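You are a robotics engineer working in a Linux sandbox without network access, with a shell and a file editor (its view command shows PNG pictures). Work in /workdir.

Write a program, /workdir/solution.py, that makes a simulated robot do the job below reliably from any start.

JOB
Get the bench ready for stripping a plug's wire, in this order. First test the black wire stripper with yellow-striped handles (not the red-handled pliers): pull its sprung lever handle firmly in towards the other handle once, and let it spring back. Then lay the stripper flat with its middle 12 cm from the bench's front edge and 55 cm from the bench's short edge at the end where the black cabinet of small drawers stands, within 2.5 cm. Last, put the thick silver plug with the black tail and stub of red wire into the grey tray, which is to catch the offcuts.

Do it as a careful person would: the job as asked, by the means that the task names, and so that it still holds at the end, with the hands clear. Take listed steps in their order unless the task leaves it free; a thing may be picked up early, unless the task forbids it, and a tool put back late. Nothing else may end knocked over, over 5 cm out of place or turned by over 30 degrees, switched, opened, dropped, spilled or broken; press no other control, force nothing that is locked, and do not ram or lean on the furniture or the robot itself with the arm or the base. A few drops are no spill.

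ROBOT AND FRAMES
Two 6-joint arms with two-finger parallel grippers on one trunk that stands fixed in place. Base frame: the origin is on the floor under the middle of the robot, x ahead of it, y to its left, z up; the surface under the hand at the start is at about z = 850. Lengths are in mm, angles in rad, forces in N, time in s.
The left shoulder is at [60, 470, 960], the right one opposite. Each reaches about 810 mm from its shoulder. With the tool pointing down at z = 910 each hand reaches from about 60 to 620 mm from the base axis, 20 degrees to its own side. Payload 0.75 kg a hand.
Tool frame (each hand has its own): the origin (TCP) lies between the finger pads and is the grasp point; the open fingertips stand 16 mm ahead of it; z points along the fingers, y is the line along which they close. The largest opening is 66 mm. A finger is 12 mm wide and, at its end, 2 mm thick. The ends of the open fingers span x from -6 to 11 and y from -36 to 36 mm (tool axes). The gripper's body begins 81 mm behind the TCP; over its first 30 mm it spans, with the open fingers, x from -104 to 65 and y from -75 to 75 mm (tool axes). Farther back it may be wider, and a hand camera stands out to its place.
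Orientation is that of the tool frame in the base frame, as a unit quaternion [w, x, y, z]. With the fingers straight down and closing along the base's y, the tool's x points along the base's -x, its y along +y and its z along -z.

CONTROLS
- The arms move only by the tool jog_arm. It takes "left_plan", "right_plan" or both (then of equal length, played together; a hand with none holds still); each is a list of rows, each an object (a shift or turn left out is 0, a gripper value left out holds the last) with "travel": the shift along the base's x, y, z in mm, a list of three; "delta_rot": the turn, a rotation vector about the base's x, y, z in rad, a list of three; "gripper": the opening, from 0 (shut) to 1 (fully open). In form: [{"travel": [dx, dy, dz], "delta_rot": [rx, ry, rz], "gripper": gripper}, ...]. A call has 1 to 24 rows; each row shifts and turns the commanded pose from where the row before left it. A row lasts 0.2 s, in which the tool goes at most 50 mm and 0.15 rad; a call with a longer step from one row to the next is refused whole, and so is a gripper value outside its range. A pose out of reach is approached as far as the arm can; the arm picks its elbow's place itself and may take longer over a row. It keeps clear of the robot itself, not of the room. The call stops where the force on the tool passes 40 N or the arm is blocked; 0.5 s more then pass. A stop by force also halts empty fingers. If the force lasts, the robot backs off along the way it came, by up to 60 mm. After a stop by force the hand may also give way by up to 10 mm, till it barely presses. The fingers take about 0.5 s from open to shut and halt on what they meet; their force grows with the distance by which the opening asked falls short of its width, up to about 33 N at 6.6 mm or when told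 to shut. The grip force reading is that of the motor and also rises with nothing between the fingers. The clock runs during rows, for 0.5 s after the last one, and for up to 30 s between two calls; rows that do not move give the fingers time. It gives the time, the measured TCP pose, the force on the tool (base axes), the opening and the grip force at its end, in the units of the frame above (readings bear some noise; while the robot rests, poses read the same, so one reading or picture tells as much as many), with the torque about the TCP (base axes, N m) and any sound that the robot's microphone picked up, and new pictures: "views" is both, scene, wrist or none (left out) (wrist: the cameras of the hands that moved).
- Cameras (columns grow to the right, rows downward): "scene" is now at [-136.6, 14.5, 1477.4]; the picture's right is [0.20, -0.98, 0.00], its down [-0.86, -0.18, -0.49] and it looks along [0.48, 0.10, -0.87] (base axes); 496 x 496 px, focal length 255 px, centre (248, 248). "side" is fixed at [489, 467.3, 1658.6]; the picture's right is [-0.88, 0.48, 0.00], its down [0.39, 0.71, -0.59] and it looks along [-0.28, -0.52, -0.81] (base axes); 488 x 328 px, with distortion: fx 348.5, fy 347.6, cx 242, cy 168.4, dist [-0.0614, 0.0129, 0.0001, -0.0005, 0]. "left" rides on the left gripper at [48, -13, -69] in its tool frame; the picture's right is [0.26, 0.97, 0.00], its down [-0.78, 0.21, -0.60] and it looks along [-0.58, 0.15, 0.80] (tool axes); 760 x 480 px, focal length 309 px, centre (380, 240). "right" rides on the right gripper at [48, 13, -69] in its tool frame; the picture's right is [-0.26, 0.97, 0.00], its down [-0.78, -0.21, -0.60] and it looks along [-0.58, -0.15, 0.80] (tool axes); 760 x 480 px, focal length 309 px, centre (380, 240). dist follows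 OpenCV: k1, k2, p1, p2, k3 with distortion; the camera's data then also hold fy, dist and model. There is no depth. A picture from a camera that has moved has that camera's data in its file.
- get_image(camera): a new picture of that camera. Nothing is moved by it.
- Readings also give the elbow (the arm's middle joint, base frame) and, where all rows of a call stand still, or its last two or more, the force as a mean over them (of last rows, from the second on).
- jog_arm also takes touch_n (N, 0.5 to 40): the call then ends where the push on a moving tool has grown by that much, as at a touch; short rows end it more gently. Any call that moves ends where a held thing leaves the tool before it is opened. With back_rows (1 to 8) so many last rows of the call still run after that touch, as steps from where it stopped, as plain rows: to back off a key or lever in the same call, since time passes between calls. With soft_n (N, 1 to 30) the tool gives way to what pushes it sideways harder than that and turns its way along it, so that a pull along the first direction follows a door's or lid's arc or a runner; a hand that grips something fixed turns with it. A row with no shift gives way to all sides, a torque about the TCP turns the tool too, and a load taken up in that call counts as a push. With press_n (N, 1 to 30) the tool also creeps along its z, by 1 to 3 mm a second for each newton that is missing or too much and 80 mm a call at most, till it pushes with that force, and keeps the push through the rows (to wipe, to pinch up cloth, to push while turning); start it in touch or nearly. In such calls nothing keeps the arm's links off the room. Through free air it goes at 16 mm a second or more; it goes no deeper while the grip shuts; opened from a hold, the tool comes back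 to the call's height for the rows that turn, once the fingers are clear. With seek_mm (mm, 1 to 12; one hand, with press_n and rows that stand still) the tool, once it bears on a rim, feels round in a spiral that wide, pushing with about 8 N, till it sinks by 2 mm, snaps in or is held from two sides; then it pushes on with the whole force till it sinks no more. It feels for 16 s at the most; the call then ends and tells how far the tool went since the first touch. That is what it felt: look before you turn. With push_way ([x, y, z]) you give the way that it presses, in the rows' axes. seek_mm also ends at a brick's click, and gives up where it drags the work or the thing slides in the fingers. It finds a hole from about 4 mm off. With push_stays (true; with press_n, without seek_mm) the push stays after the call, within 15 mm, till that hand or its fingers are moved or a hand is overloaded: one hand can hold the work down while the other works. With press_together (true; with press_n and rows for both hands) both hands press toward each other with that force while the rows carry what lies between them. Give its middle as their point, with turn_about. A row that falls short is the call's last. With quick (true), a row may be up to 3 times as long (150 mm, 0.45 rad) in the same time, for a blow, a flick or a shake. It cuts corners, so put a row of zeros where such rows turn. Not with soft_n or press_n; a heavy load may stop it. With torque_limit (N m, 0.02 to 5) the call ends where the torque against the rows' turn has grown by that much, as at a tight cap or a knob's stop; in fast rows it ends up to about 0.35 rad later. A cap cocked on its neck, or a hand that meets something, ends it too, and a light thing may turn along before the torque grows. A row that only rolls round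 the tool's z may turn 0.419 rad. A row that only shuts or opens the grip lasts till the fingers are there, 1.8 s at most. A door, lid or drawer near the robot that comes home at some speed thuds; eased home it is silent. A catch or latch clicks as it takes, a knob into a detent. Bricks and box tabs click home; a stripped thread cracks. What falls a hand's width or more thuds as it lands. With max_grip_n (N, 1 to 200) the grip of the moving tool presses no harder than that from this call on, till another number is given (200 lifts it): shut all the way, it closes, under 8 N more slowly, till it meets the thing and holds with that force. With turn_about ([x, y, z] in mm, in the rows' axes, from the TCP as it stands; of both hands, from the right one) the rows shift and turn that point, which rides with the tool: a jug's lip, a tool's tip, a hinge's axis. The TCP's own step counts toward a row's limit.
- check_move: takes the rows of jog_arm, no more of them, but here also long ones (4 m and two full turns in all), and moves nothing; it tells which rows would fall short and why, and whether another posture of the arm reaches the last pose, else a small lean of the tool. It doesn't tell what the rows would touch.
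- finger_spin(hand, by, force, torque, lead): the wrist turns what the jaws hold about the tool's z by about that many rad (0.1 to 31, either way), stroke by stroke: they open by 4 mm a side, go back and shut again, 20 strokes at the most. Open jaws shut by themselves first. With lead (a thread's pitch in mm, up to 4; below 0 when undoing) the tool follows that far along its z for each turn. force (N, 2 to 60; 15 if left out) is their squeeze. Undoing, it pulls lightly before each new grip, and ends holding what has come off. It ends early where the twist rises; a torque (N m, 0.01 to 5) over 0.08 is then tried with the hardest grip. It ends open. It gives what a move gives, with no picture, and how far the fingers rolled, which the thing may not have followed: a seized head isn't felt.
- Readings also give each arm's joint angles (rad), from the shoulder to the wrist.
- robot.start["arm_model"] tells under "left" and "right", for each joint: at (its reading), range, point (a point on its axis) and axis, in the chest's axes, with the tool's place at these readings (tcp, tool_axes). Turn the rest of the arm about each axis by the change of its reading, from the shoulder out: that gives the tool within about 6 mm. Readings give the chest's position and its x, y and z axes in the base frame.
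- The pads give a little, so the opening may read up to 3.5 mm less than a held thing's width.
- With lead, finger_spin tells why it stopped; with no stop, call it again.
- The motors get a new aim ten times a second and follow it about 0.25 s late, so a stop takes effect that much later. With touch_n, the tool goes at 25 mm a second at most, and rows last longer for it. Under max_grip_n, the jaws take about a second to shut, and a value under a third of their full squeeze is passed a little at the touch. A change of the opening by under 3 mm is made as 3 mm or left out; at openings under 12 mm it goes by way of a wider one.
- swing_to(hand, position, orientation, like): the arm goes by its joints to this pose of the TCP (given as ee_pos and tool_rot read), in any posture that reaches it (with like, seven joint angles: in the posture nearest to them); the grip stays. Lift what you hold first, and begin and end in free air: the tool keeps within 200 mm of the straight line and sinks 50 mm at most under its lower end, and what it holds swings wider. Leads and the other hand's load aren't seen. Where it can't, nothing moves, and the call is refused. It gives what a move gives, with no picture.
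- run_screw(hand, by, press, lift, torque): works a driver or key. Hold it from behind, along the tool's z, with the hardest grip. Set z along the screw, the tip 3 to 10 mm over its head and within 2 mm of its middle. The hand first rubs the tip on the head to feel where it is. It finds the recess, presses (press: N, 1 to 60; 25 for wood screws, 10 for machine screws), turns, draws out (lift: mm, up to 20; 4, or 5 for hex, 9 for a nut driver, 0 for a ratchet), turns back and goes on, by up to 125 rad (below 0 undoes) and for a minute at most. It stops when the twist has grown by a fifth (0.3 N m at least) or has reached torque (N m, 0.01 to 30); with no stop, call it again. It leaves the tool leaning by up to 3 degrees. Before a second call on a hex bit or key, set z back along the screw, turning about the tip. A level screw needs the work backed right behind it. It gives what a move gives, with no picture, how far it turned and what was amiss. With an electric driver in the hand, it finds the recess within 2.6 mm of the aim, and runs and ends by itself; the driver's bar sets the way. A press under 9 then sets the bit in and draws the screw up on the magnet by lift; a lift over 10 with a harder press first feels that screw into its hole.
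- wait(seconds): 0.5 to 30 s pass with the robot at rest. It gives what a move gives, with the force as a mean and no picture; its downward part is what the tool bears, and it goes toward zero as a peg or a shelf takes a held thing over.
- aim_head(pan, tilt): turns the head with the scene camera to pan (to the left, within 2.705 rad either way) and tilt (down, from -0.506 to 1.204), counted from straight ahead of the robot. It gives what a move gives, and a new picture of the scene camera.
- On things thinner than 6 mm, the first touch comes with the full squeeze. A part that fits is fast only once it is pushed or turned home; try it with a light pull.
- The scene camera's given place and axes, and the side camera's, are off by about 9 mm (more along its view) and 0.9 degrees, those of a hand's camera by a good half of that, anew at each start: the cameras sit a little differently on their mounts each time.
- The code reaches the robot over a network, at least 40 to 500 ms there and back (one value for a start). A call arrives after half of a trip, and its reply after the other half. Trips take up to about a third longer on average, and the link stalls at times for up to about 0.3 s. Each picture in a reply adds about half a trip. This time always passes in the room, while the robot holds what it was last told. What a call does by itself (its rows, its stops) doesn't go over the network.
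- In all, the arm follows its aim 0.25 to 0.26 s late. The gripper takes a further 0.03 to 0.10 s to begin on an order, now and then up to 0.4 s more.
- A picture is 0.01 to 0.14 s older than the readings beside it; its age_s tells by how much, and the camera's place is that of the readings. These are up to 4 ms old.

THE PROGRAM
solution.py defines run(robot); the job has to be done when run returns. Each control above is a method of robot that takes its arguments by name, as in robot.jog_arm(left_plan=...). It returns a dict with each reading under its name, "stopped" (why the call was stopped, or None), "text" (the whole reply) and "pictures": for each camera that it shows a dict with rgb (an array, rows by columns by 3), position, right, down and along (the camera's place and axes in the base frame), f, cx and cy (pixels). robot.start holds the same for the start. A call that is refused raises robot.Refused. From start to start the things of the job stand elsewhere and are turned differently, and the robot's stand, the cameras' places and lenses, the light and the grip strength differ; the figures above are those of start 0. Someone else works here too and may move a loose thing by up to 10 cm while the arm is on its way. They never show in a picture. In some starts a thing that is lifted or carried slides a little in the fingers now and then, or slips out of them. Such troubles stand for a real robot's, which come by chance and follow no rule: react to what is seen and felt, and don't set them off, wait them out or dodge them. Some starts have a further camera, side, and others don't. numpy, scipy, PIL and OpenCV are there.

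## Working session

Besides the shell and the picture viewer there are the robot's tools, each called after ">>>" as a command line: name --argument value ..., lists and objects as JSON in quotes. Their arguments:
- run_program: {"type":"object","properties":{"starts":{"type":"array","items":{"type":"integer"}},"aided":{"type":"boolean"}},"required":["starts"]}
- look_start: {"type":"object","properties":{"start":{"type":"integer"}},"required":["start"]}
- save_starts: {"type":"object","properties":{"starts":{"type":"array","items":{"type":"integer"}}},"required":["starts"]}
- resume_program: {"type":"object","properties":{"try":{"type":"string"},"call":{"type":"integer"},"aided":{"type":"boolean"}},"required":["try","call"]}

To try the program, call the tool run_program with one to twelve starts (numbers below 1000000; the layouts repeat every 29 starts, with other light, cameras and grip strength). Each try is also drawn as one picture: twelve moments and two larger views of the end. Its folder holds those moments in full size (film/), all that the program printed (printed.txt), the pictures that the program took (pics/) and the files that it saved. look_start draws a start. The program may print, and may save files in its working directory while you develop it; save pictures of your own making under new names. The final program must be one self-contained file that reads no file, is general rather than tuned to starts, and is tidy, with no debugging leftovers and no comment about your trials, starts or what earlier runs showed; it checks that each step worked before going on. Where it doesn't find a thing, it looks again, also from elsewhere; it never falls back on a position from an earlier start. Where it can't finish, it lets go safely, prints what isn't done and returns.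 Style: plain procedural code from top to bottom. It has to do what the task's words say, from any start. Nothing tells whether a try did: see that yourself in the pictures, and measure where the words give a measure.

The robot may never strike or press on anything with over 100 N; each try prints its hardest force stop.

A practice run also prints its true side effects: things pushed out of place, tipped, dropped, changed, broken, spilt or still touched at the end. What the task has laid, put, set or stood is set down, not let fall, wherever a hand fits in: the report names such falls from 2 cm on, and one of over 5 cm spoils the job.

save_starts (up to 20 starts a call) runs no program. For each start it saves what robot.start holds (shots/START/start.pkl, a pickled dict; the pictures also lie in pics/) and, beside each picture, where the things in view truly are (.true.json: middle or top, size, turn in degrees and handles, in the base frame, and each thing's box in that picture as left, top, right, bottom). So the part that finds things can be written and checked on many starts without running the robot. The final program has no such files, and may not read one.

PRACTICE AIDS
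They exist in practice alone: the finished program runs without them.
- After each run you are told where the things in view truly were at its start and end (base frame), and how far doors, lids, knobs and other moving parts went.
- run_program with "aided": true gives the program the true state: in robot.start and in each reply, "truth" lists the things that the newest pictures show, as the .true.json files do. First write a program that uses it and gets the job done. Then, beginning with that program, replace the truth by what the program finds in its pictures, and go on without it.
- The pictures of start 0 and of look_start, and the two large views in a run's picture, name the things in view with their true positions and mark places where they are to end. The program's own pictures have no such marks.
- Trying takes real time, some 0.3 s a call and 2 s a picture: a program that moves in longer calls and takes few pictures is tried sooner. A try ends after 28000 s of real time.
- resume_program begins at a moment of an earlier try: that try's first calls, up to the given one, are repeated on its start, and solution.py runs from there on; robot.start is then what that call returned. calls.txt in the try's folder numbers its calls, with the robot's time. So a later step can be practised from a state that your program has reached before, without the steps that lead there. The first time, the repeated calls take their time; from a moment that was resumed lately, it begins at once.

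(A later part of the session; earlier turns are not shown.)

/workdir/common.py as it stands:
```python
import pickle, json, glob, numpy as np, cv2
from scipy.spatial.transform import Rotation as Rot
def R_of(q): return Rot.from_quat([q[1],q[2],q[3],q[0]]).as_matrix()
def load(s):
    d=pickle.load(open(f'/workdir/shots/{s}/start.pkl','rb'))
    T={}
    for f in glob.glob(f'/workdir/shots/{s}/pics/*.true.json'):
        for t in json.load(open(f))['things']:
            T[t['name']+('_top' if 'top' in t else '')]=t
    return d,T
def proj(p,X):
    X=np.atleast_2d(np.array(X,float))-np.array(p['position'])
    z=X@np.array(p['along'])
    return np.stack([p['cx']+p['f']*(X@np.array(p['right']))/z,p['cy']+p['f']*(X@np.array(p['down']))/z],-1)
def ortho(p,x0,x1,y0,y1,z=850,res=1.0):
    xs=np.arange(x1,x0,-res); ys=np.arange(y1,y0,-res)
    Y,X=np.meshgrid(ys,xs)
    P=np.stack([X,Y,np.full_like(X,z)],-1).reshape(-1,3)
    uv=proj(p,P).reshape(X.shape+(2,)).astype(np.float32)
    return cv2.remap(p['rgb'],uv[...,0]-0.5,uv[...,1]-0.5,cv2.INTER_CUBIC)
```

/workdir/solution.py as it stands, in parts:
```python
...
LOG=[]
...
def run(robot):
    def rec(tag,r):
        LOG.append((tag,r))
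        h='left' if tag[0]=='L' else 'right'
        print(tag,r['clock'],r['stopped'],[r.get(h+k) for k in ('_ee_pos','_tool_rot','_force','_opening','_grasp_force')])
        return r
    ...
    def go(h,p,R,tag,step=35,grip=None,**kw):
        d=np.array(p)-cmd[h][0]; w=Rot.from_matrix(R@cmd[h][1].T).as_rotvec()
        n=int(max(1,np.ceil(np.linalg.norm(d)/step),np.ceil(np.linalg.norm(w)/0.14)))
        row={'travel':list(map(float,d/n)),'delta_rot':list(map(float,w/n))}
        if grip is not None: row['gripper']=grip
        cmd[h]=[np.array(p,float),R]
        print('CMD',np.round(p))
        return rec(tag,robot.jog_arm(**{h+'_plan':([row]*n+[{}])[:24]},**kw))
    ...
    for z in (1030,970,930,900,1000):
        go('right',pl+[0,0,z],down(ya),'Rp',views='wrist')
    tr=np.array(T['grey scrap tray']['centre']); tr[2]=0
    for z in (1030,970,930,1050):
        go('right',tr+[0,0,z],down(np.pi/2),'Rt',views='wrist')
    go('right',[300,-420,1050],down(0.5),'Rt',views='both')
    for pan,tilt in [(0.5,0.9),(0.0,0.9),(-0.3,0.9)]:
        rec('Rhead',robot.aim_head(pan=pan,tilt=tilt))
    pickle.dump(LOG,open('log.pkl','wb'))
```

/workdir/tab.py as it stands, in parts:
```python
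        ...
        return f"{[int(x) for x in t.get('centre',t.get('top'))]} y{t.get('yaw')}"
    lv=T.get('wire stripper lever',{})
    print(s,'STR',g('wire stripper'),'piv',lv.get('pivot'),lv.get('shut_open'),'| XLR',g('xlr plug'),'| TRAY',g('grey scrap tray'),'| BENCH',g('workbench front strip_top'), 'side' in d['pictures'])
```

View /workdir/m.png

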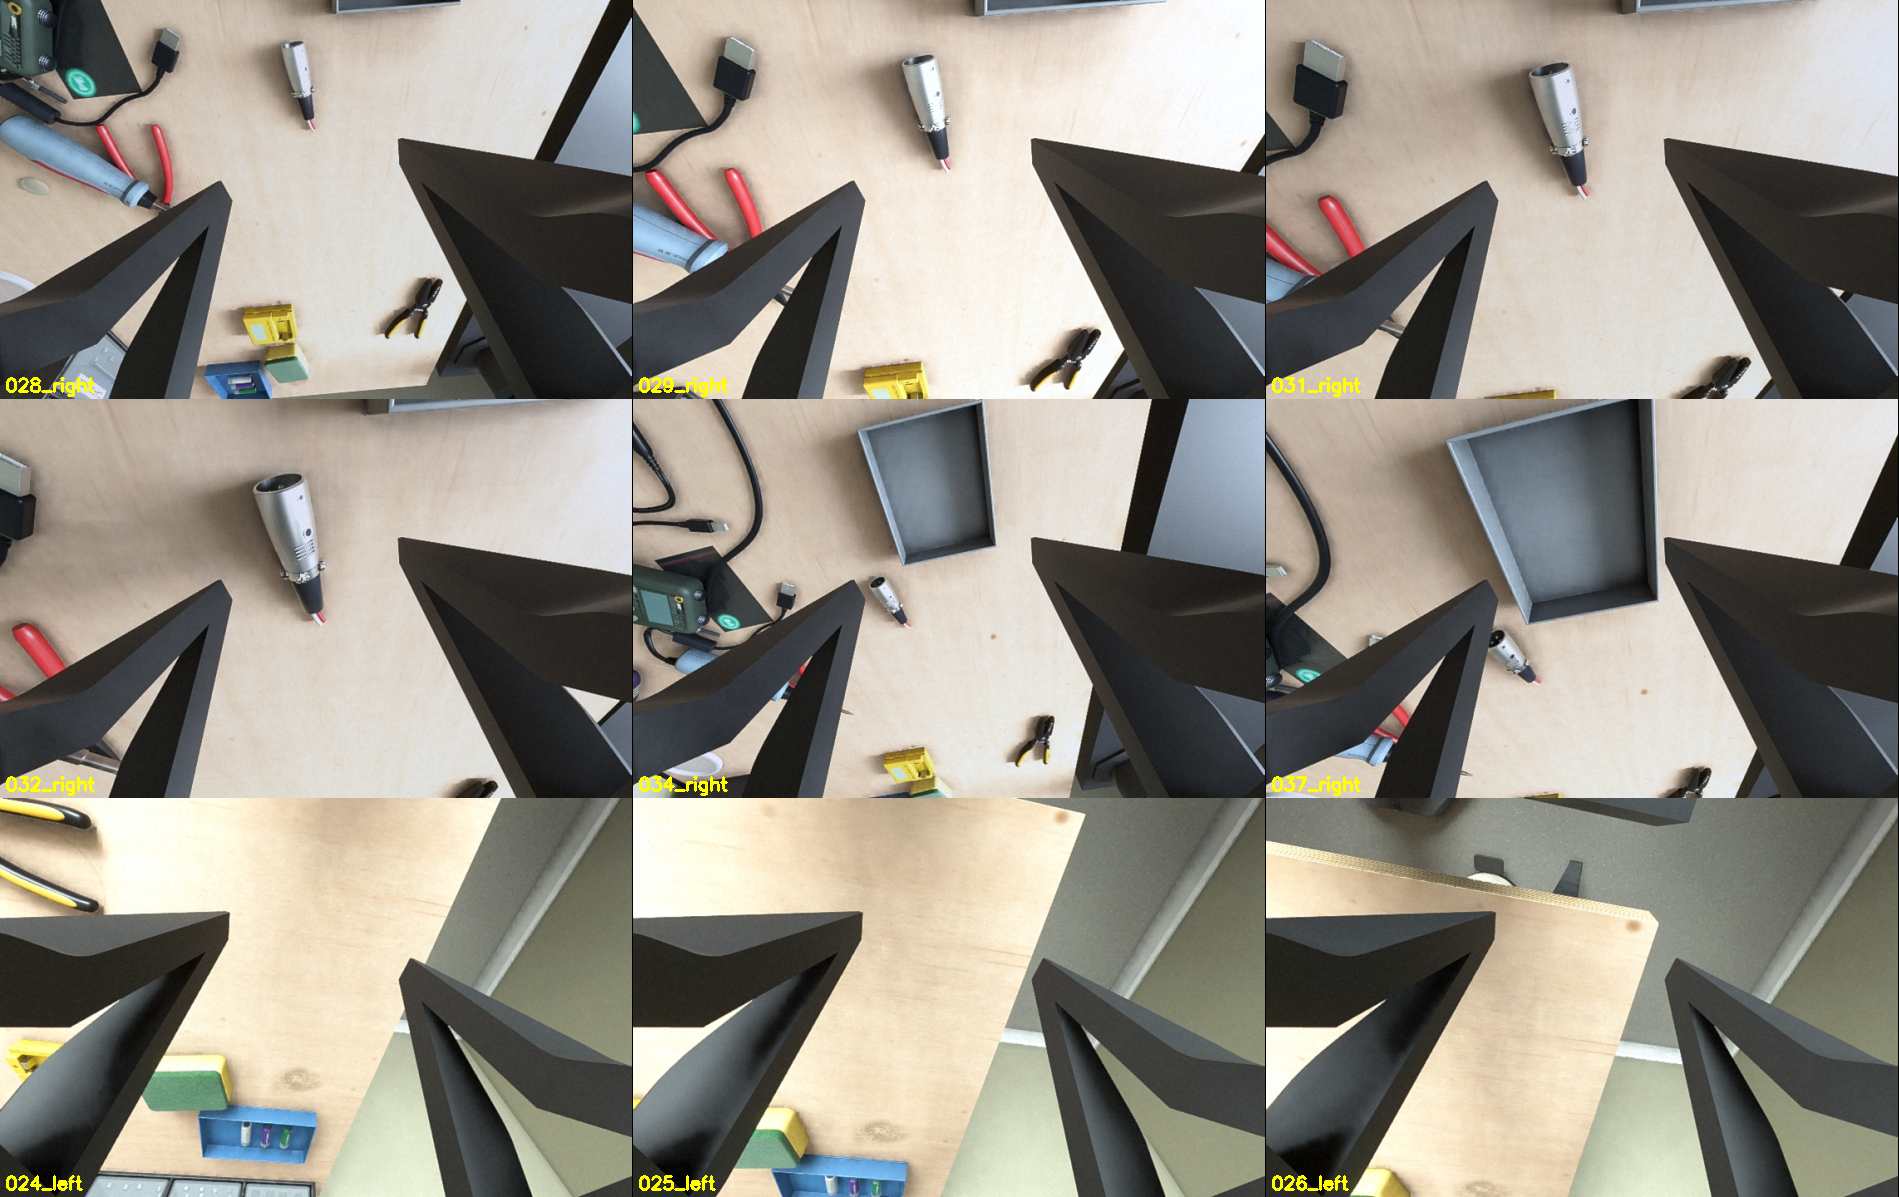

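```bash
cd /workdir; cat > kin.py <<'E'
from common import *
J=[0,1,3,4,5,6]
def fk(m,q):
    R=np.eye(3); t=np.zeros(3); ax=[];pt=[]
    for i in J:
        a=R@np.array(m['axis'][i]); p=R@np.array(m['point'][i])+t
        Ri=Rot.from_rotvec(a/np.linalg.norm(a)*(q[i]-m['at'][i])).as_matrix()
        R=Ri@R; t=Ri@(t-p)+p; ax.append(a); pt.append(p)
    P=R@np.array(m['tcp'])+t
    Jm=np.array([np.r_[np.cross(a,P-p),a] for a,p in zip(ax,pt)]).T
    return P+[0,0,960],R@np.array(m['tool_axes']).T,Jm
def ik(m,q,P,R):
    q=np.array(q,float)
    for _ in range(30):
        p,r,Jm=fk(m,q)
        e=np.r_[P-p,Rot.from_matrix(R@r.T).as_rotvec()]
        dq=np.linalg.solve(Jm,e); q[J]+=dq/max(1,np.abs(dq).max()/0.2)
    return q
def down(yaw,rx=0,ry=0): return Rot.from_euler('z',yaw).as_matrix()@np.diag([-1.,1,-1])@Rot.from_rotvec([rx,ry,0]).as_matrix()
E
python3 - <<'E'
from kin import *
import importlib.util, io, contextlib, os
np.set_printoptions(precision=1,suppress=True,linewidth=220)
for s in (0,3):
    L=pickle.load(open(f'runs/005_start{s}/log.pkl','rb'))
    class Fake:
        start=L[0][1]; i=0; plans=[]
        def jog_arm(s,**k): s.i+=1; s.plans.append((k,L[s.i][1])); return L[s.i][1]
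        def aim_head(s,**k): s.i+=1; return L[s.i][1]
    src=open(f'runs/005_start{s}/solution.py').read().replace("pickle.dump(LOG,open('log.pkl','wb'))","pass")
    ns={}; exec(src,ns); F=Fake()
    with contextlib.redirect_stdout(io.StringIO()): ns['run'](F)
    st=L[0][1]
    cmd={h:[np.array(st[h+'_ee_pos']),R_of(st[h+'_tool_rot'])] for h in('left','right')}
    prev={h:np.array(st[h+'_joint angles']) for h in cmd}
    for k,r in F.plans:
        h='left' if 'left_plan' in k else 'right'; m=st['arm_model'][h]
        for row in k[h+'_plan']:
            cmd[h][0]=cmd[h][0]+row.get('travel',0); cmd[h][1]=Rot.from_rotvec(row.get('delta_rot',[0,0,0])).as_matrix()@cmd[h][1]
        q=np.array(r[h+'_joint angles']); p,R,_=fk(m,q)
        qm=ik(m,q,np.array(r[h+'_ee_pos']),R_of(r[h+'_tool_rot']))
        qc=ik(m,q,*cmd[h])
        print(h[0],'fkerr',p-r[h+'_ee_pos'],'move',((q-prev[h])[J]*1000).round().astype(int),'lag',((qc-qm)[J]*1000).round().astype(int),'pos',cmd[h][0]-r[h+'_ee_pos'],'el %.2f'%q[3])
        prev[h]=q
E
```

```text
l fkerr [ 0.5  0.1 -0. ] move [ -302  -337   503    19  -143 -1871] lag [ 11 -30  28 -21 -35  10] pos [-1.   1.8  0.9] el 1.82
l fkerr [-0.4  0.  -0.3] move [  48   47  124    0 -199   40] lag [ 15   3  24 -20 -34  21] pos [-0.8 -0.7 -7.8] el 1.95
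l fkerr [ 0.1 -0.1  0.1] move [  12   53   82    0 -136    9] lag [ 15  11  14 -21 -32  27] pos [ 0.4 -1.7 -7.3] el 2.03
l fkerr [0.1 0.  0.1] move [   0   48   52    2 -101    0] lag [ 15  12  16 -22 -35  26] pos [-0.2 -1.  -8. ] el 2.08
l fkerr [-0.2 -0.1 -0. ] move [  2 -43 -82   0 166   3] lag [ 14 -23   5 -23 -30  23] pos [ 3.5 -2.9  5.7] el 2.00
l fkerr [-0.4 -0.2  0. ] move [-117  -65   91    2  -35 -115] lag [ 11 -25  26 -23 -40  17] pos [0.5 0.9 0.2] el 2.09
l fkerr [-0.  -0.   0.2] move [ 99  42 -65  -2   0  98] lag [ 18   4  10 -22 -30  27] pos [ 0.9 -3.  -4.2] el 2.03
l fkerr [0.  0.1 0.1] move [-16  30 -35   0   7 -16] lag [ 12   5   9 -21 -30  17] pos [ 2.4 -1.6 -4.2] el 1.99
l fkerr [-0.2 -0.  -0. ] move [ 42 -33  60   0  -7  40] lag [ 18 -25  23 -21 -35  26] pos [-0.9 -1.3  1.4] el 2.05
l fkerr [-0.1  0.5 -0.1] move [ -85  108 -135  106  180 -110] lag [  8   4   8 -16 -32   7] pos [ 3.1 -1.4 -4.5] el 1.92
l fkerr [0.5 0.1 0.3] move [ 141 -171  210 -253 -341  234] lag [ 18 -21  27 -36 -40  42] pos [ 0.1 -0.7  0.5] el 2.13
l fkerr [ 0.3 -0.1  0.5] move [  32  167 -203  -35  332   21] lag [ 17  10   4 -26 -20  31] pos [ 2.2 -2.6 -4. ] el 1.92
l fkerr [-0.4 -0.1  0.1] move [-241 -150  199  433 -299 -419] lag [ 11 -23  23 -16 -43  15] pos [ 0.7 -0.2  0.6] el 2.12
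l fkerr [0.3 0.6 0.4] move [ 125   26 -143 -248  205  -96] lag [ 19   1  15 -25 -39  23] pos [ 1.8 -2.8 -4.5] el 1.98
l fkerr [-0.2 -0.1  0.2] move [ 53   2  14  -1 -16 918] lag [ 18 -12  14 -23 -23  25] pos [-0.6 -1.1 -0.1] el 1.99
l fkerr [-0.  -0.3 -0.5] move [ 171  -59  -23  -20   73 1227] lag [ 6 -5 -8 -4  3  7] pos [ 0.3 -1.9  4.1] el 1.97
l fkerr [-0.2 -0.   0.4] move [  77  -19  140   -1 -127   79] lag [  5  -6  10   0 -11   3] pos [-1.8 -0.1 -1. ] el 2.11
l fkerr [-0.3  0.2  0.3] move [ -63   83 -239  -12  138  455] lag [-15  18  -9  10   3 -12] pos [ 3.9  0.2 -3.3] el 1.87
l fkerr [-0.2  0.2  0.4] move [ -917  -268   241    29    43 -1436] lag [ 11  -6   8 -20  -9  13] pos [-0.7  1.1 -0.9] el 2.11
l fkerr [-0.2  0.1  0.3] move [-267   -4  201    4 -195 -274] lag [  9   1  16 -23 -24  16] pos [-1.1  1.8 -4.6] el 2.31
l fkerr [-0.3  0.  -0.1] move [-227  -45  186    1 -128 -231] lag [ 13   2  19 -24 -40  23] pos [ 0.2  2.1 -5.2] el 2.50
l fkerr [-0.2  0.4 -0.2] move [ 615  -82 -462   -5  517  627] lag [ 19   8  10 -19  -9  19] pos [ 0.3 -0.4 -4.8] el 2.04
r fkerr [ 0.2 -0.4  0.2] move [ -231   483  -815    15   349 -1930] lag [  6 -37  71 -18 -61  -2] pos [ 1.4  0.5 -0.7] el 0.53
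r fkerr [ 0.2 -0.3 -0.2] move [   0  -33  326    0 -257   -4] lag [  6 -59  47 -19 -52  -1] pos [ 1.3  0.3 17.1] el 0.85
r fkerr [ 0.1 -0.3  0.1] move [   0   -2  121    0 -127   -1] lag [  6 -49  44 -18 -52   1] pos [ 1.7  0.7 12.6] el 0.98
r fkerr [ 0.4 -0.1 -0.1] move [  0   2  83   0 -95  -2] lag [  7 -30  26 -20 -42   5] pos [3.1 1.9 8.2] el 1.06
r fkerr [ 0.1 -0.4  0.1] move [   0  -11 -336    0  334    0] lag [  7 -35  54 -21 -51   4] pos [ 0.7 -0.1  2.3] el 0.72
r fkerr [ 0.1 -0.   0.2] move [ -99 -499  713    0 -201   33] lag [  6 -40  35 -19 -40   9] pos [-1.2 -2.4  5.8] el 1.44
r fkerr [ 0.4 -0.  -0.1] move [  -2    0  170    0 -192    0] lag [  7  -9  26 -18 -41   8] pos [ 1.2  0.  -3.9] el 1.61
r fkerr [-0.1 -0.2  0.1] move [   0   23   89    0 -126   -4] lag [  7   6  22 -17 -38  13] pos [ 0.8  0.  -8.7] el 1.70
r fkerr [ 0.2 -0.3  0.4] move [   0  -30 -299    0  374    6] lag [  7 -36  11 -18 -31   8] pos [ 1.2 -0.3 11. ] el 1.40
r fkerr [ 0.2 -0.1 -0.3] move [-372 -541  561    4  -58  693] lag [ 10 -23  26 -21 -18  18] pos [-3.5 -2.5 -2.2] el 1.96
l fkerr [-0.1 -0.3 -0.4] move [ -377  -221   337    14   -91 -1946] lag [ 10 -27  22 -16 -31   9] pos [-0.9  0.5  1.3] el 1.85
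l fkerr [ 0.1 -0.3 -0.1] move [  54   33  139    0 -201   51] lag [ 16   6  19 -14 -33  19] pos [ 0.2 -2.4 -7.3] el 1.99
l fkerr [0.3 0.  0.2] move [  14   54   82    0 -136   14] lag [ 16   9  16 -15 -34  21] pos [ 0.2 -2.5 -7.3] el 2.07
l fkerr [ 0.   0.1 -0.1] move [   3   49   56    2 -105    0] lag [ 13  11  15 -16 -35  20] pos [ 0.3 -1.4 -7.5] el 2.13
l fkerr [-0.4 -0.2 -0.4] move [  2 -47 -80   0 163   3] lag [ 12 -20   0 -16 -21  16] pos [ 3.9 -2.4  6. ] el 2.05
l fkerr [ 0.2 -0.2 -0.1] move [-136  -33   54    1  -28 -134] lag [  8 -20  18 -19 -36  12] pos [1.9 0.7 0.9] el 2.10
l fkerr [ 0.4 -0.3  0.3] move [119   8 -23  -1  -2 117] lag [ 14  11  -4 -18 -30  19] pos [ 6.  -3.6 -2.4] el 2.08
l fkerr [-0.2  0.2 -0.1] move [ -7  37 -38   0   2  -7] lag [  6   9  -5 -17 -24  10] pos [ 6.2 -1.1 -1.7] el 2.04
l fkerr [-0.1 -0.1  0.2] move [ 21 -44  65   0  -7  21] lag [ 17 -20  12 -17 -27  21] pos [ 1.1 -2.4  2.6] el 2.11
l fkerr [ 0.4 -0.1  0. ] move [ -53  131 -156   64  193  -75] lag [  8   9  -5 -11 -17  11] pos [ 4.1 -1.8 -2.4] el 1.95
l fkerr [ 0.2 -0.6  0.8] move [  88 -208  239 -150 -382  146] lag [ 21 -15  17 -37 -33  44] pos [ 1.4 -1.6  1. ] el 2.19
l fkerr [-0.1  0.1  0.2] move [  90  161 -179 -136  311  135] lag [ 14  10  -1 -22 -19  19] pos [ 3.9 -2.7 -2.7] el 2.01
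l fkerr [-0.2 -0.1  0. ] move [-289  -79  113  490 -175 -498] lag [  7 -25  19  -7 -39  12] pos [ 1.7 -0.4  2.2] el 2.12
l fkerr [-0.  -0.2 -0.2] move [ 152   -1  -99 -270  131  -63] lag [ 13 -11   9 -17 -32  12] pos [ 3.2 -2.2  0.8] el 2.02
l fkerr [ 0.  -0.4  0.2] move [ 41 -26  28   5 -16 904] lag [ 18 -11   8 -19 -19  25] pos [ 0.3 -2.3  1.1] el 2.05
l fkerr [0.2 0.2 0.5] move [ 170 -105    6  -16   88 1219] lag [ 4 -4 -5 -2 -2 11] pos [ 1.  -1.5  2.5] el 2.06
l fkerr [-0.3 -0.  -0.2] move [  61  -47  168   -1 -124   61] lag [ 10   8   4  -2 -18  17] pos [ 0.5 -3.2 -3.1] el 2.23
l fkerr [ 0.3 -0.2  0.2] move [ -28  115 -255  -11  125  494] lag [-11  20 -10  11  -4  -4] pos [ 4.  -1.3 -3.2] el 1.97
l fkerr [-0.2  0.4  0.1] move [ -873  -173   133    23    48 -1395] lag [ 19  17  -7 -15  -8  26] pos [ 4.4 -0.8 -2.5] el 2.10
l fkerr [-0.3 -0.1 -0.1] move [-265   47  157    5 -206 -272] lag [ 21  15   8 -20 -20  35] pos [ 1.7 -0.9 -6.1] el 2.26
l fkerr [0.4 0.2 0.2] move [-218   -3  155    2 -147 -218] lag [ 16  13   9 -22 -26  30] pos [ 0.7  0.7 -5.4] el 2.42
l fkerr [-0.2 -0.2 -0.1] move [ 577 -173 -371   -5  546  590] lag [ 26   5  -1 -15  -9  26] pos [ 2.7 -2.2 -0.9] el 2.05
r fkerr [ 0.4 -0.3 -0.1] move [  -77   -36   160    15  -100 -1208] lag [  5 -37  27 -18 -28   4] pos [ 0.3 -1.7 10.1] el 0.94
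r fkerr [-0.4 -0.2 -0.4] move [  -1   -7  210    0 -202   -5] lag [  8 -33  24 -18 -28   9] pos [0.  0.1 9.2] el 1.15
r fkerr [-0.4  0.3  0.1] move [   0    0  111    2 -126   -2] lag [  7 -10   8 -19 -22  11] pos [1.4 2.2 2.7] el 1.26
r fkerr [-0.3  0.7  0.4] move [  0   7  51   0 -82  -2] lag [  8  12  10 -20 -21  14] pos [ 0.3  0.7 -8.6] el 1.31
r fkerr [-0.1 -0.1  0.2] move [  -2  -11 -237    0  291    4] lag [  9 -33   3 -20 -12  11] pos [-0.1  0.7 15.3] el 1.07
r fkerr [ 0.4 -0.5 -0.2] move [-355 -220  216    0    4 -789] lag [  9 -41  41 -19 -43   9] pos [-2.1 -1.7  5.5] el 1.29
r fkerr [ 0.2 -0.3  0.7] move [   0   -2  176    0 -183   -4] lag [ 10 -18  33 -20 -52  10] pos [ 1.   1.1 -2. ] el 1.46
r fkerr [ 0.1 -0.3 -0.3] move [   0   13   96    0 -126    0] lag [ 10   7  22 -19 -45  12] pos [ 1.6  1.9 -9.3] el 1.56
r fkerr [-0.   0.1  0. ] move [  -1  -11 -333    0  379    2] lag [ 12 -39  32 -20 -44  12] pos [-1.2  0.5  7.3] el 1.23
r fkerr [-0.3 -0.3  0.1] move [-472 -665  730    2 -103  592] lag [ 17 -11  27 -21 -29  24] pos [-0.8 -0.3 -5.4] el 1.96
```

```bash
cd /workdir; cat > kp.py <<'E'
from kin import *
def ray(p,uv):
    uv=np.atleast_2d(uv)
    return np.array(p['along'])+np.outer((uv[:,0]-p['cx'])/p['f'],p['right'])+np.outer((uv[:,1]-p['cy'])/p['f'],p['down'])
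def onplane(p,uv,z):
    d=ray(p,uv); return p['position']+d*((z-p['position'][2])/d[:,2])[:,None]
def stripes(p):
    im=cv2.GaussianBlur(p['rgb'].astype(np.float32),(0,0),0.6)
    r,g,b=im[...,0],im[...,1],im[...,2]
    y=g-b
    m=((y>0.36*g)&(g>0.66*r)&(g<1.05*r)&(y>40)).astype(np.uint8)
    n,lab,st,_=cv2.connectedComponentsWithStats(m)
    out=[]
    for i in range(1,n):
        if st[i,4]<25: continue
        v,u=np.nonzero(lab==i); uv=np.c_[u,v]+0.5
        P=onplane(p,uv,863)[:,:2]
        c=P.mean(0); w,V=np.linalg.eigh(np.cov((P-c).T)); t=(P-c)@V[:,1]; s=(P-c)@V[:,0]
        ln=np.ptp(t)
        if not(45<ln<95 and np.ptp(s)<16): continue
        if st[i,0]==0 or st[i,1]==0: continue
        k=np.polyfit(t,s,2)
        tt=np.array([t.min(),0.5*(t.min()+t.max()),t.max()])
        Q=c+np.outer(tt,V[:,1])+np.outer(np.polyval(k,tt),V[:,0])
        out.append(dict(P=Q,uv=proj(p,np.c_[Q,[863]*3]),bend=k[0],n=len(u)))
    return out
def keypoints(p):
    S=stripes(p)
    if len(S)!=2: return None
    for s in S:
        if s['P'][0,1]>s['P'][2,1]: s['P']=s['P'][::-1]; s['uv']=s['uv'][::-1]
    S.sort(key=lambda s:s['P'][1,0])
    a,b=S
    inner=(a['P'][0]+b['P'][0])/2; outer=(a['P'][2]+b['P'][2])/2
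    ax=(inner-outer); g=inner+ax*0.66
    uv=proj(p,[*g,864])[0]; sc=p['f']/np.linalg.norm([*g,864]-p['position'])
    gr=p['rgb'].astype(np.float32).mean(2)
    G=cv2.GaussianBlur(gr,(0,0),1.8*sc)-cv2.GaussianBlur(gr,(0,0),4*sc)
    v,u=np.mgrid[:480,:760]
    G[np.hypot(u-uv[0],v-uv[1])>7*sc]=-1e9
    j=np.unravel_index(G.argmax(),G.shape)
    near=np.hypot(u-j[1],v-j[0])<4.8*sc
    lo,hi=np.percentile(gr[near],10),gr[near].max()
    w=np.clip((gr-lo)/(hi-lo)/0.3-0.5,0,1)*near
    rv=np.array([(w*u).sum(),(w*v).sum()])/w.sum()+0.5
    return np.vstack([rv,a['uv'],b['uv']])
E
python3 - <<'E'
from kp import *
D=[]
for s in (0,3,8,12):
    L=pickle.load(open(f'runs/005_start{s}/log.pkl','rb'))
    piv=[t for t in L[0][1]['truth'] if t['name']=='wire stripper lever'][0]['pivot']
    for i,(t,r) in enumerate(L):
        if t in('Ls',):
            k=keypoints(r['pictures']['left'])
            if k is not None: D.append(dict(s=s,i=i,k=k,r=r,piv=piv))
for s in range(40):
    d,T=load(s); k=keypoints(d['pictures']['left'])
    if k is not None: D.append(dict(s=s,i=0,k=k,r=d,piv=T['wire stripper lever']['pivot']))
print(len(D))
ims=[]
for d in D:
    im=d['r']['pictures']['left']['rgb'][...,::-1].copy()
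    c=d['k'].mean(0); w=np.ptp(d['k'],axis=0).max()*0.75; sc=80/w
    M=np.array([[sc,0,80-sc*(c[0]-.5)],[0,sc,80-sc*(c[1]-.5)]])
    im=cv2.warpAffine(im,M,(160,160))
    for q in d['k']: cv2.circle(im,tuple(((q-c)*sc+80).round().astype(int)),2,(0,0,255),-1)
    cv2.putText(im,f"{d['s']}/{d['i']}",(2,155),0,0.4,(255,0,0))
    ims.append(im)
while len(ims)%12: ims.append(ims[0]*0)
cv2.imwrite('o.png',np.vstack([np.hstack(ims[i:i+12]) for i in range(0,len(ims),12)]))
for d in D: d['r']={k:v for k,v in d['r'].items() if k!='pictures'}|{'cam':{k:v for k,v in d['r']['pictures']['left'].items() if k!='rgb'}}
pickle.dump(D,open('kps.pkl','wb'))
E
```

```text
67
```

View /workdir/o.png

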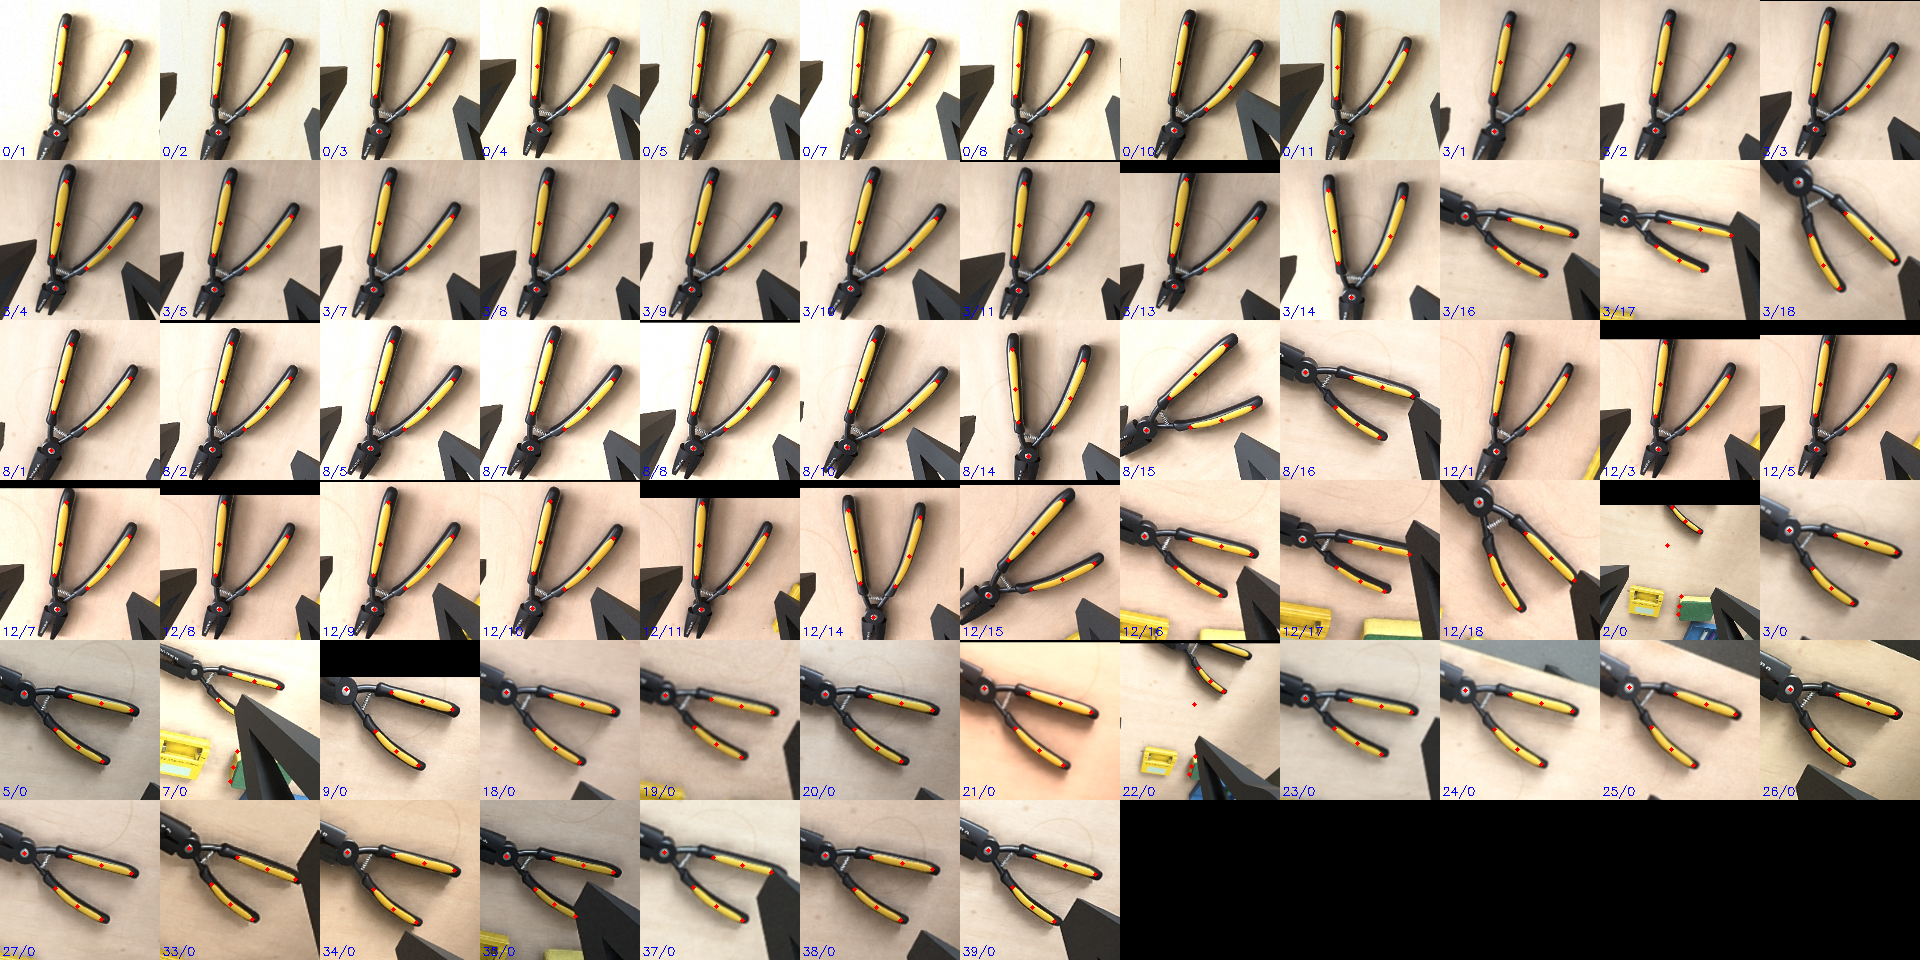

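```bash
cd /workdir; cat > ba.py <<'E'
from kp import *
from scipy.optimize import least_squares
from scipy.sparse import lil_matrix
np.set_printoptions(precision=1,suppress=True,linewidth=220)
D=pickle.load(open('kps.pkl','rb'))
bad={(2,0),(7,0),(22,0),(3,17),(12,17),(12,18),(36,0),(33,0),(37,0),(9,0)}
D=[d for d in D if (d['s'],d['i']) not in bad]
S=sorted({d['s'] for d in D})
d=D[1]; M0=onplane(d['r']['cam'],d['k'],863)-[*d['piv'][:2],0]; M0[:,:2]=(M0[:,:2]-M0[0,:2])/1.08
def cam(d,e):
    c=d['r']['cam']; R=R_of(d['r']['left_tool_rot']); t=np.array(d['r']['left_ee_pos'])
    E=Rot.from_rotvec(R@np.radians(e[:3])).as_matrix()
    return dict(c,position=t+E@(c['position']-t)+R@e[3:],right=E@c['right'],down=E@c['down'],along=E@c['along'])
def un(x): return x[:21].reshape(7,3),x[21:21+6*len(S)].reshape(-1,6),x[21+6*len(S):].reshape(-1,6)
def res(x):
    M,A,B=un(x); o=[]
    for d,b in zip(D,B):
        e=A[S.index(d['s'])]+b
        r=proj(cam(d,e),M+[*d['piv'][:2],0])-d['k']
        o.append(np.r_[r.ravel()/0.7,b[:3]/2,b[3:]/3])
    return np.r_[np.ravel(o),(A/[4,4,4,7,7,7]).ravel(),M[0,:2]*10,(M[0,2]-864)*3,(M[1:,2]-862)/1.5]
x0=np.r_[M0.ravel(),np.zeros(6*len(S)+6*len(D))]
sp=lil_matrix((len(res(x0)),len(x0)),dtype=int); sp[:,:21]=1
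for i,d in enumerate(D):
    j=21+6*S.index(d['s']); sp[20*i:20*i+20,j:j+6]=1; j=21+6*len(S)+6*i; sp[20*i:20*i+20,j:j+6]=1
for j in range(6*len(S)): sp[20*len(D)+j,21+j]=1
x=least_squares(res,x0,jac_sparsity=sp,loss='soft_l1',max_nfev=80).x
M,A,B=un(x); print(M.round(2))
r=res(x)[:20*len(D)].reshape(-1,20)
for d,b,rr in zip(D,B,r):
    e=A[S.index(d['s'])]+b; R=R_of(d['r']['left_tool_rot'])
    print(d['s'],d['i'],'rot tool',e[:3],'pos tool',e[3:],'rot base',R@e[:3],'pos base',R@e[3:],'rms %.2f'%(0.7*np.sqrt((rr[:14]**2).mean())))
E
python3 ba.py
```

```text
[[ -0.    0.  863.8]
 [ -8.9  42.3 863.7]
 [ -9.1  73.9 863.1]
 [ -9.7 105.6 862.5]
 [ 26.7  37.  863.2]
 [ 40.2  65.8 862.5]
 [ 48.6  96.6 861.8]]
0 1 rot tool [2.8 2.8 3.4] pos tool [3.5 3.8 1.9] rot base [ 2.7  2.8 -3.5] pos base [ 3.7  3.6 -2. ] rms 0.28
0 2 rot tool [2.9 2.5 3.9] pos tool [4.4 4.2 1.1] rot base [ 2.5  2.9 -4. ] pos base [ 4.2  4.4 -1.2] rms 0.28
0 3 rot tool [3.2 2.6 4.1] pos tool [3.3 3.7 0.7] rot base [ 2.5  3.2 -4.2] pos base [ 3.7  3.3 -0.8] rms 0.30
0 4 rot tool [3.1 2.7 4.4] pos tool [2.7 2.9 0.1] rot base [ 2.6  3.  -4.5] pos base [ 2.9  2.7 -0.2] rms 0.43
0 5 rot tool [3.1 2.5 4.1] pos tool [3.5 4.  0.7] rot base [ 2.3  3.1 -4.2] pos base [ 4.   3.5 -0.9] rms 0.33
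0 7 rot tool [3.2 2.6 4.1] pos tool [3.1 3.7 1.3] rot base [ 2.5  3.2 -4.1] pos base [ 3.6  3.1 -1.5] rms 0.38
0 8 rot tool [3.8 2.7 4.1] pos tool [3.  4.1 1.2] rot base [ 2.6  3.8 -4.2] pos base [ 4.   3.1 -1.4] rms 0.30
0 10 rot tool [3.3 2.6 4. ] pos tool [ 2.8  3.2 -1. ] rot base [ 1.6  3.3 -4.5] pos base [3.4 2.8 0.2] rms 0.23
0 11 rot tool [2.3 2.4 4.2] pos tool [3.8 4.  2.6] rot base [ 3.   2.3 -3.8] pos base [ 4.3  3.8 -1.9] rms 0.35
3 1 rot tool [-1.2 -0.8 -1.1] pos tool [ 8.3  0.  -2.4] rot base [-0.8 -1.2  1.1] pos base [0.1 8.3 2.3] rms 0.27
3 2 rot tool [-0.8 -1.  -1.1] pos tool [ 7.2  0.4 -2.8] rot base [-1.  -0.8  1.1] pos base [0.4 7.2 2.7] rms 0.21
3 3 rot tool [-1.  -1.2 -0.9] pos tool [ 6.4 -0.7 -3.1] rot base [-1.2 -1.   1. ] pos base [-0.7  6.4  3. ] rms 0.26
3 4 rot tool [-0.8 -1.  -0.9] pos tool [ 5.8 -1.  -3.8] rot base [-1.  -0.8  0.9] pos base [-0.9  5.8  3.8] rms 0.29
3 5 rot tool [-1.  -1.1 -1. ] pos tool [ 6.5 -0.8 -3.2] rot base [-1.1 -1.   1. ] pos base [-0.6  6.5  3.3] rms 0.23
3 7 rot tool [-0.7 -0.9 -1. ] pos tool [ 6.5 -0.  -3.3] rot base [-0.9 -0.7  1. ] pos base [0.  6.5 3.3] rms 0.25
3 8 rot tool [-0.8 -1.  -1. ] pos tool [ 6.7 -0.4 -3. ] rot base [-1.  -0.8  1. ] pos base [-0.3  6.8  3. ] rms 0.23
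3 9 rot tool [-0.7 -1.  -0.9] pos tool [ 6.1 -0.4 -3.8] rot base [-1.  -0.7  1. ] pos base [-0.2  6.1  3.8] rms 0.27
3 10 rot tool [-0.8 -0.9 -0.8] pos tool [ 7.2  0.1 -1.7] rot base [-0.7 -0.8  1. ] pos base [0.4 7.2 1.6] rms 0.27
3 11 rot tool [-0.9 -1.4 -1. ] pos tool [ 5.8 -0.8 -4.4] rot base [-1.5 -0.8  0.8] pos base [-1.5  5.8  4.2] rms 0.26
3 13 rot tool [-1.  -0.5 -1. ] pos tool [ 8.7 -0.  -3.3] rot base [-0.5 -0.7  1.3] pos base [0.1 9.2 1.1] rms 0.25
3 14 rot tool [-1.5 -0.7 -1. ] pos tool [ 7.6 -0.4 -3. ] rot base [-1.1 -1.2  1. ] pos base [2.3 7.3 2.9] rms 0.30
3 16 rot tool [ 2.5 -1.5 -0.4] pos tool [ 7.4 -2.  -3.8] rot base [-2.5 -1.5  0.4] pos base [-7.3 -1.9  3.9] rms 0.24
3 18 rot tool [ 3.   0.2 -0.6] pos tool [ 7.4 -2.  -4.1] rot base [-2.7 -1.3  0.6] pos base [-5.5 -5.4  4. ] rms 0.30
8 1 rot tool [ 1.9 -2.8 -2.9] pos tool [  4.   -2.3 -12.8] rot base [-2.6  1.9  3. ] pos base [-1.7  3.9 12.9] rms 0.46
8 2 rot tool [ 2.5 -2.5 -3.3] pos tool [  3.2  -1.9 -12.3] rot base [-2.5  2.5  3.3] pos base [-1.7  3.3 12.3] rms 0.27
8 5 rot tool [ 2.  -2.8 -3.4] pos tool [  3.7  -3.8 -12.3] rot base [-2.6  2.   3.5] pos base [-3.2  3.6 12.5] rms 0.31
8 7 rot tool [ 2.6 -2.5 -3.6] pos tool [  3.4  -3.  -12.5] rot base [-2.4  2.6  3.6] pos base [-2.7  3.5 12.6] rms 0.19
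8 8 rot tool [ 2.5 -2.5 -3.5] pos tool [  3.8  -2.9 -12. ] rot base [-2.4  2.5  3.6] pos base [-2.7  3.9 12.1] rms 0.21
8 10 rot tool [ 2.3 -3.  -2.9] pos tool [  3.4  -3.3 -12.8] rot base [-2.3  2.3  3.5] pos base [-0.4  3.4 13.1] rms 0.18
8 14 rot tool [ 1.5 -3.5 -3.3] pos tool [  4.   -2.3 -12.5] rot base [-2.7  2.5  3.4] pos base [-0.3  4.5 12.5] rms 0.25
8 15 rot tool [ 3.  -1.1 -3.5] pos tool [  3.4  -4.1 -12.8] rot base [-2.3  2.   3.5] pos base [-4.8  1.  13. ] rms 0.31
8 16 rot tool [ 2.5  1.5 -3.2] pos tool [  5.3  -3.8 -12.2] rot base [-2.5  1.5  3.2] pos base [-5.2 -3.8 12.3] rms 0.24
12 1 rot tool [-1.8 -0.4 -1.2] pos tool [-4.   6.8  1.3] rot base [-0.4 -1.8  1.2] pos base [ 6.8 -4.  -1.5] rms 0.12
12 3 rot tool [-1.5 -0.7 -0.7] pos tool [-5.1  6.   0.5] rot base [-0.7 -1.5  0.7] pos base [ 6.  -5.1 -0.6] rms 0.12
12 5 rot tool [-1.4 -0.6 -0.7] pos tool [-5.4  6.1  0.5] rot base [-0.6 -1.4  0.7] pos base [ 6.  -5.4 -0.9] rms 0.13
12 7 rot tool [-1.3 -0.7 -0.6] pos tool [-5.3  6.5  0.7] rot base [-0.7 -1.3  0.7] pos base [ 6.4 -5.3 -0.8] rms 0.14
12 8 rot tool [-1.2 -0.7 -0.7] pos tool [-4.8  6.4  0.8] rot base [-0.7 -1.2  0.8] pos base [ 6.4 -4.8 -1. ] rms 0.11
12 9 rot tool [-1.7 -0.8 -0.6] pos tool [-5.5  5.6  0.4] rot base [-0.8 -1.7  0.7] pos base [ 5.6 -5.5 -0.7] rms 0.15
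12 10 rot tool [-1.4 -0.4 -0.9] pos tool [-4.2  6.2  2.2] rot base [-0.2 -1.4  1. ] pos base [ 5.6 -4.2 -3.5] rms 0.10
12 11 rot tool [-1.2 -0.9 -0.5] pos tool [-6.7  6.5 -1.2] rot base [-1.  -1.2  0.4] pos base [ 6.2 -6.8  2.1] rms 0.13
12 14 rot tool [-1.4 -0.1 -0.7] pos tool [-3.8  8.4  0.4] rot base [-0.6 -1.3  0.7] pos base [ 6.6 -6.4 -0.5] rms 0.22
12 15 rot tool [-1.1 -1.8 -0.7] pos tool [-5.2  3.3  0.1] rot base [-0.9 -1.8  0.7] pos base [ 5.4 -2.8 -0.4] rms 0.18
12 16 rot tool [ 1.8 -2.2 -0.3] pos tool [-1.3 -0.2 -0.2] rot base [-1.8 -2.2  0.3] pos base [ 1.3 -0.2  0.1] rms 0.23
3 0 rot tool [ 2.3 -1.  -0.9] pos tool [ 6.8 -1.5 -3.7] rot base [-2.3 -1.1  0.9] pos base [-6.8 -1.5  3.8] rms 0.37
5 0 rot tool [0.5 1.2 0.7] pos tool [ 0.3 -1.7  0.9] rot base [-0.5  1.2 -0.7] pos base [-0.3 -1.6 -0.9] rms 0.17
18 0 rot tool [ 2.4 -1.1  0.3] pos tool [ 0.6  2.4 -2.2] rot base [-2.4 -1.1 -0.3] pos base [-0.6  2.4  2.2] rms 0.24
19 0 rot tool [ 0.5  0.9 -1. ] pos tool [ 4.  -3.  -6.3] rot base [-0.5  0.9  1. ] pos base [-3.9 -3.   6.4] rms 0.22
20 0 rot tool [0.3 1.7 1. ] pos tool [ 3.5 -0.7 -7.3] rot base [-0.3  1.7 -1. ] pos base [-3.4 -0.7  7.3] rms 0.19
21 0 rot tool [ 3.7  1.6 -1.2] pos tool [ 3.8  1.  -3.1] rot base [-3.6  1.6  1.3] pos base [-3.8  1.   3.2] rms 0.44
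23 0 rot tool [-1.6 -2.2 -0.2] pos tool [-3.9  6.9  4.8] rot base [ 1.6 -2.2  0.2] pos base [ 3.9  6.9 -4.8] rms 0.16
24 0 rot tool [-1.5  0.1 -0.7] pos tool [-0.3  6.8  0.4] rot base [1.5 0.1 0.7] pos base [ 0.3  6.8 -0.4] rms 0.30
25 0 rot tool [ 1.2  2.1 -3.5] pos tool [ 3.5  4.6 -3.1] rot base [-1.1  2.   3.6] pos base [-3.5  4.6  3.2] rms 0.37
26 0 rot tool [-1.5 -1.5 -2.7] pos tool [-12.5  11.5   6.8] rot base [ 1.5 -1.6  2.7] pos base [12.5 11.6 -6.8] rms 0.24
27 0 rot tool [-4.3  0.3 -3.6] pos tool [-7.3  6.2  2. ] rot base [4.4 0.3 3.6] pos base [ 7.2  6.3 -2.1] rms 0.23
34 0 rot tool [2.5 0.8 0.7] pos tool [-5.4  0.8 -4.5] rot base [-2.5  0.8 -0.7] pos base [5.4 0.8 4.5] rms 0.30
35 0 rot tool [ 0.4  1.2 -0.5] pos tool [  7.9 -15.5   6.4] rot base [-0.4  1.2  0.5] pos base [ -8.  -15.4  -6.4] rms 0.85
38 0 rot tool [0.8 2.  1.6] pos tool [ 0.6 -1.1 -0.2] rot base [-0.8  2.  -1.6] pos base [-0.6 -1.1  0.2] rms 0.20
39 0 rot tool [ 4.7  1.2 -2.1] pos tool [-6.1 -1.6  6.1] rot base [-4.7  1.1  2.1] pos base [ 6.1 -1.5 -6.1] rms 0.27
```

```bash
cd /workdir; cat > ft.py <<'E'
from kp import *
np.set_printoptions(precision=1,suppress=True,linewidth=220)
def corners(p,h):
    g=p['rgb'].max(2).astype(np.float32)
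    m=(cv2.GaussianBlur(g,(0,0),0.7)<125).astype(np.uint8)
    m=cv2.morphologyEx(m,cv2.MORPH_OPEN,np.ones((3,3),np.uint8))
    if h=='right': m=m[:,::-1].copy()
    n,lab=cv2.connectedComponents(m)
    out=[]
    for seed,dirs,box in (((150,220),[(.7,-.7),(.97,.26)],(200,340,110,230)),((520,270),[(-.3,-.95),(-.99,-.1)],(440,560,160,270))):
        mm=lab==lab[seed[1],seed[0]]
        v,u=np.nonzero(mm); k=(u>box[0])&(u<box[1])&(v>box[2])&(v<box[3]); uv=np.c_[u[k],v[k]]+.5
        for d in dirs:
            s=uv@d; out.append(uv[s>s.max()-0.7].mean(0))
    out=np.array(out)
    if h=='right': out[:,0]=760-out[:,0]
    return out
if __name__=='__main__':
  tiles=[]
  for h in ('left','right'):
    A=[]
    for s in range(40):
        d,T=load(s); p=d['pictures'][h]
        try: c=corners(p,h)
        except Exception as e: continue
        A.append(c)
        if s<10:
            im=p['rgb'][...,::-1].copy()
            for k in (0,2):
                u,v=c[k:k+2].mean(0).astype(int); t=cv2.resize(im[v-32:v+32,u-32:u+32],None,fx=3,fy=3,interpolation=cv2.INTER_CUBIC)
                for q in c[k:k+2]: cv2.circle(t,tuple(((q-[u-32,v-32])*3).astype(int)),2,(0,0,255),-1)
                tiles.append(t)
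    A=np.array(A); med=np.median(A,0); print(h,'median',med.ravel(),'sd',A.std(0).ravel())
    R=R_of(d[h+'_tool_rot']); c={k:R.T@p[k] for k in('right','down','along')}; c.update(f=p['f'],cx=380,cy=240,position=np.array([48,-13 if h=='left' else 13,-69.]))
    r=ray(c,med); y=np.sign(r[:,1]*0+c['position'][1]+r[:,1]*100)*33
    print(c['position']+r*((y-c['position'][1])/r[:,1])[:,None]); print(c['position']+r*((16-c['position'][2])/r[:,2])[:,None])
    print(A[:14].reshape(-1,8))
  cv2.imwrite('o.png',np.vstack([np.hstack(tiles[i:i+10]) for i in range(0,40,10)]))
E
python3 ft.py
```

```text
left median [276.3 156.5 274.7 185.2 475.8 205.8 460.  228.8] sd [13.7 12.5 12.9 10.7 20.7 16.3 16.8 25.1]
[[  8.  -33.   16. ]
 [ -1.5 -33.   16.4]
 [  4.1  33.   23.9]
 [ -7.9  33.   26.7]]
[[  8.  -33.   16. ]
 [ -1.3 -32.9  16. ]
 [  7.8  29.1  16. ]
 [ -1.7  27.9  16. ]]
[[275.5 138.5 273.5 170.5 494.  194.8 480.5 219.5]
 [256.  154.  255.5 191.5 520.  220.8 501.5 250. ]
 [277.5 143.5 275.8 172.7 484.5 197.5 441.5 237.5]
 [282.5 174.5 280.2 200.2 479.  222.8 467.5 244.5]
 [277.2 139.5 276.2 172.2 444.  180.  441.5 183.5]
 [284.  163.  282.8 191.7 493.  212.8 479.5 236. ]
 [298.  148.  295.6 179.4 441.5 183.5 441.5 186.5]
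 [244.  143.  244.2 173.2 442.5 162.5 441.5 165.5]
 [293.5 159.5 291.2 185.2 441.5 163.5 441.5 165.9]
 [265.5 155.5 264.2 185.2 477.  208.8 464.5 233.5]
 [261.8 152.2 261.2 181.2 442.5 185.5 441.5 188.5]
 [269.2 161.5 268.2 191.2 491.  213.8 476.8 236.5]
 [256.5 151.  257.2 180.2 474.  205.8 441.5 241. ]
 [271.2 157.8 270.2 185.2 476.  205.8 463.5 229. ]]
right median [485.8 155.5 486.8 186.8 287.2 195.2 307.8 227.3] sd [11.9 14.1 11.2 12.2 22.1 21.4 14.7 28.3]
[[  9.6  33.   13.1]
 [ -0.7  33.   14.2]
 [  4.8 -33.   30.1]
 [-12.4 -33.   34. ]]
[[  8.3  33.7  16. ]
 [ -1.8  33.4  16. ]
 [ 10.9 -26.5  16. ]
 [ -1.9 -25.   16. ]]
[[479.5 168.5 481.2 196.7 310.  166.8 318.4 190.8]
 [502.  151.  502.8 182.2 317.  171.8 318.5 175.5]
 [479.  153.5 480.8 184.2 299.5 161.5 313.5 201.5]
 [471.5 169.5 474.5 197.1 285.  215.8 292.5 230.5]
 [479.8 142.5 480.8 173.2 317.5 161.5 318.5 164.5]
 [482.  162.  483.5 190.5 276.  194.8 311.5 256.5]
 [508.5 128.8 507.8 163.2 266.5 161.5 288.5 212. ]
 [471.5 170.5 473.5 197.1 275.5 216.5 287.5 237.5]
 [482.  148.  483.5 177.5 271.  201.8 285.2 239. ]
 [474.  167.5 476.2 195.2 271.  219.8 284.5 242.5]
 [484.  155.5 484.8 187.2 257.  161.8 282.5 220. ]
 [494.  169.  495.2 197.7 275.  220.8 287.5 244.5]
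 [513.5 145.  512.8 181.2 318.  192.5 318.5 195.5]
 [495.5 174.2 495.8 202.2 288.  177.8 318.5 256.5]]
```

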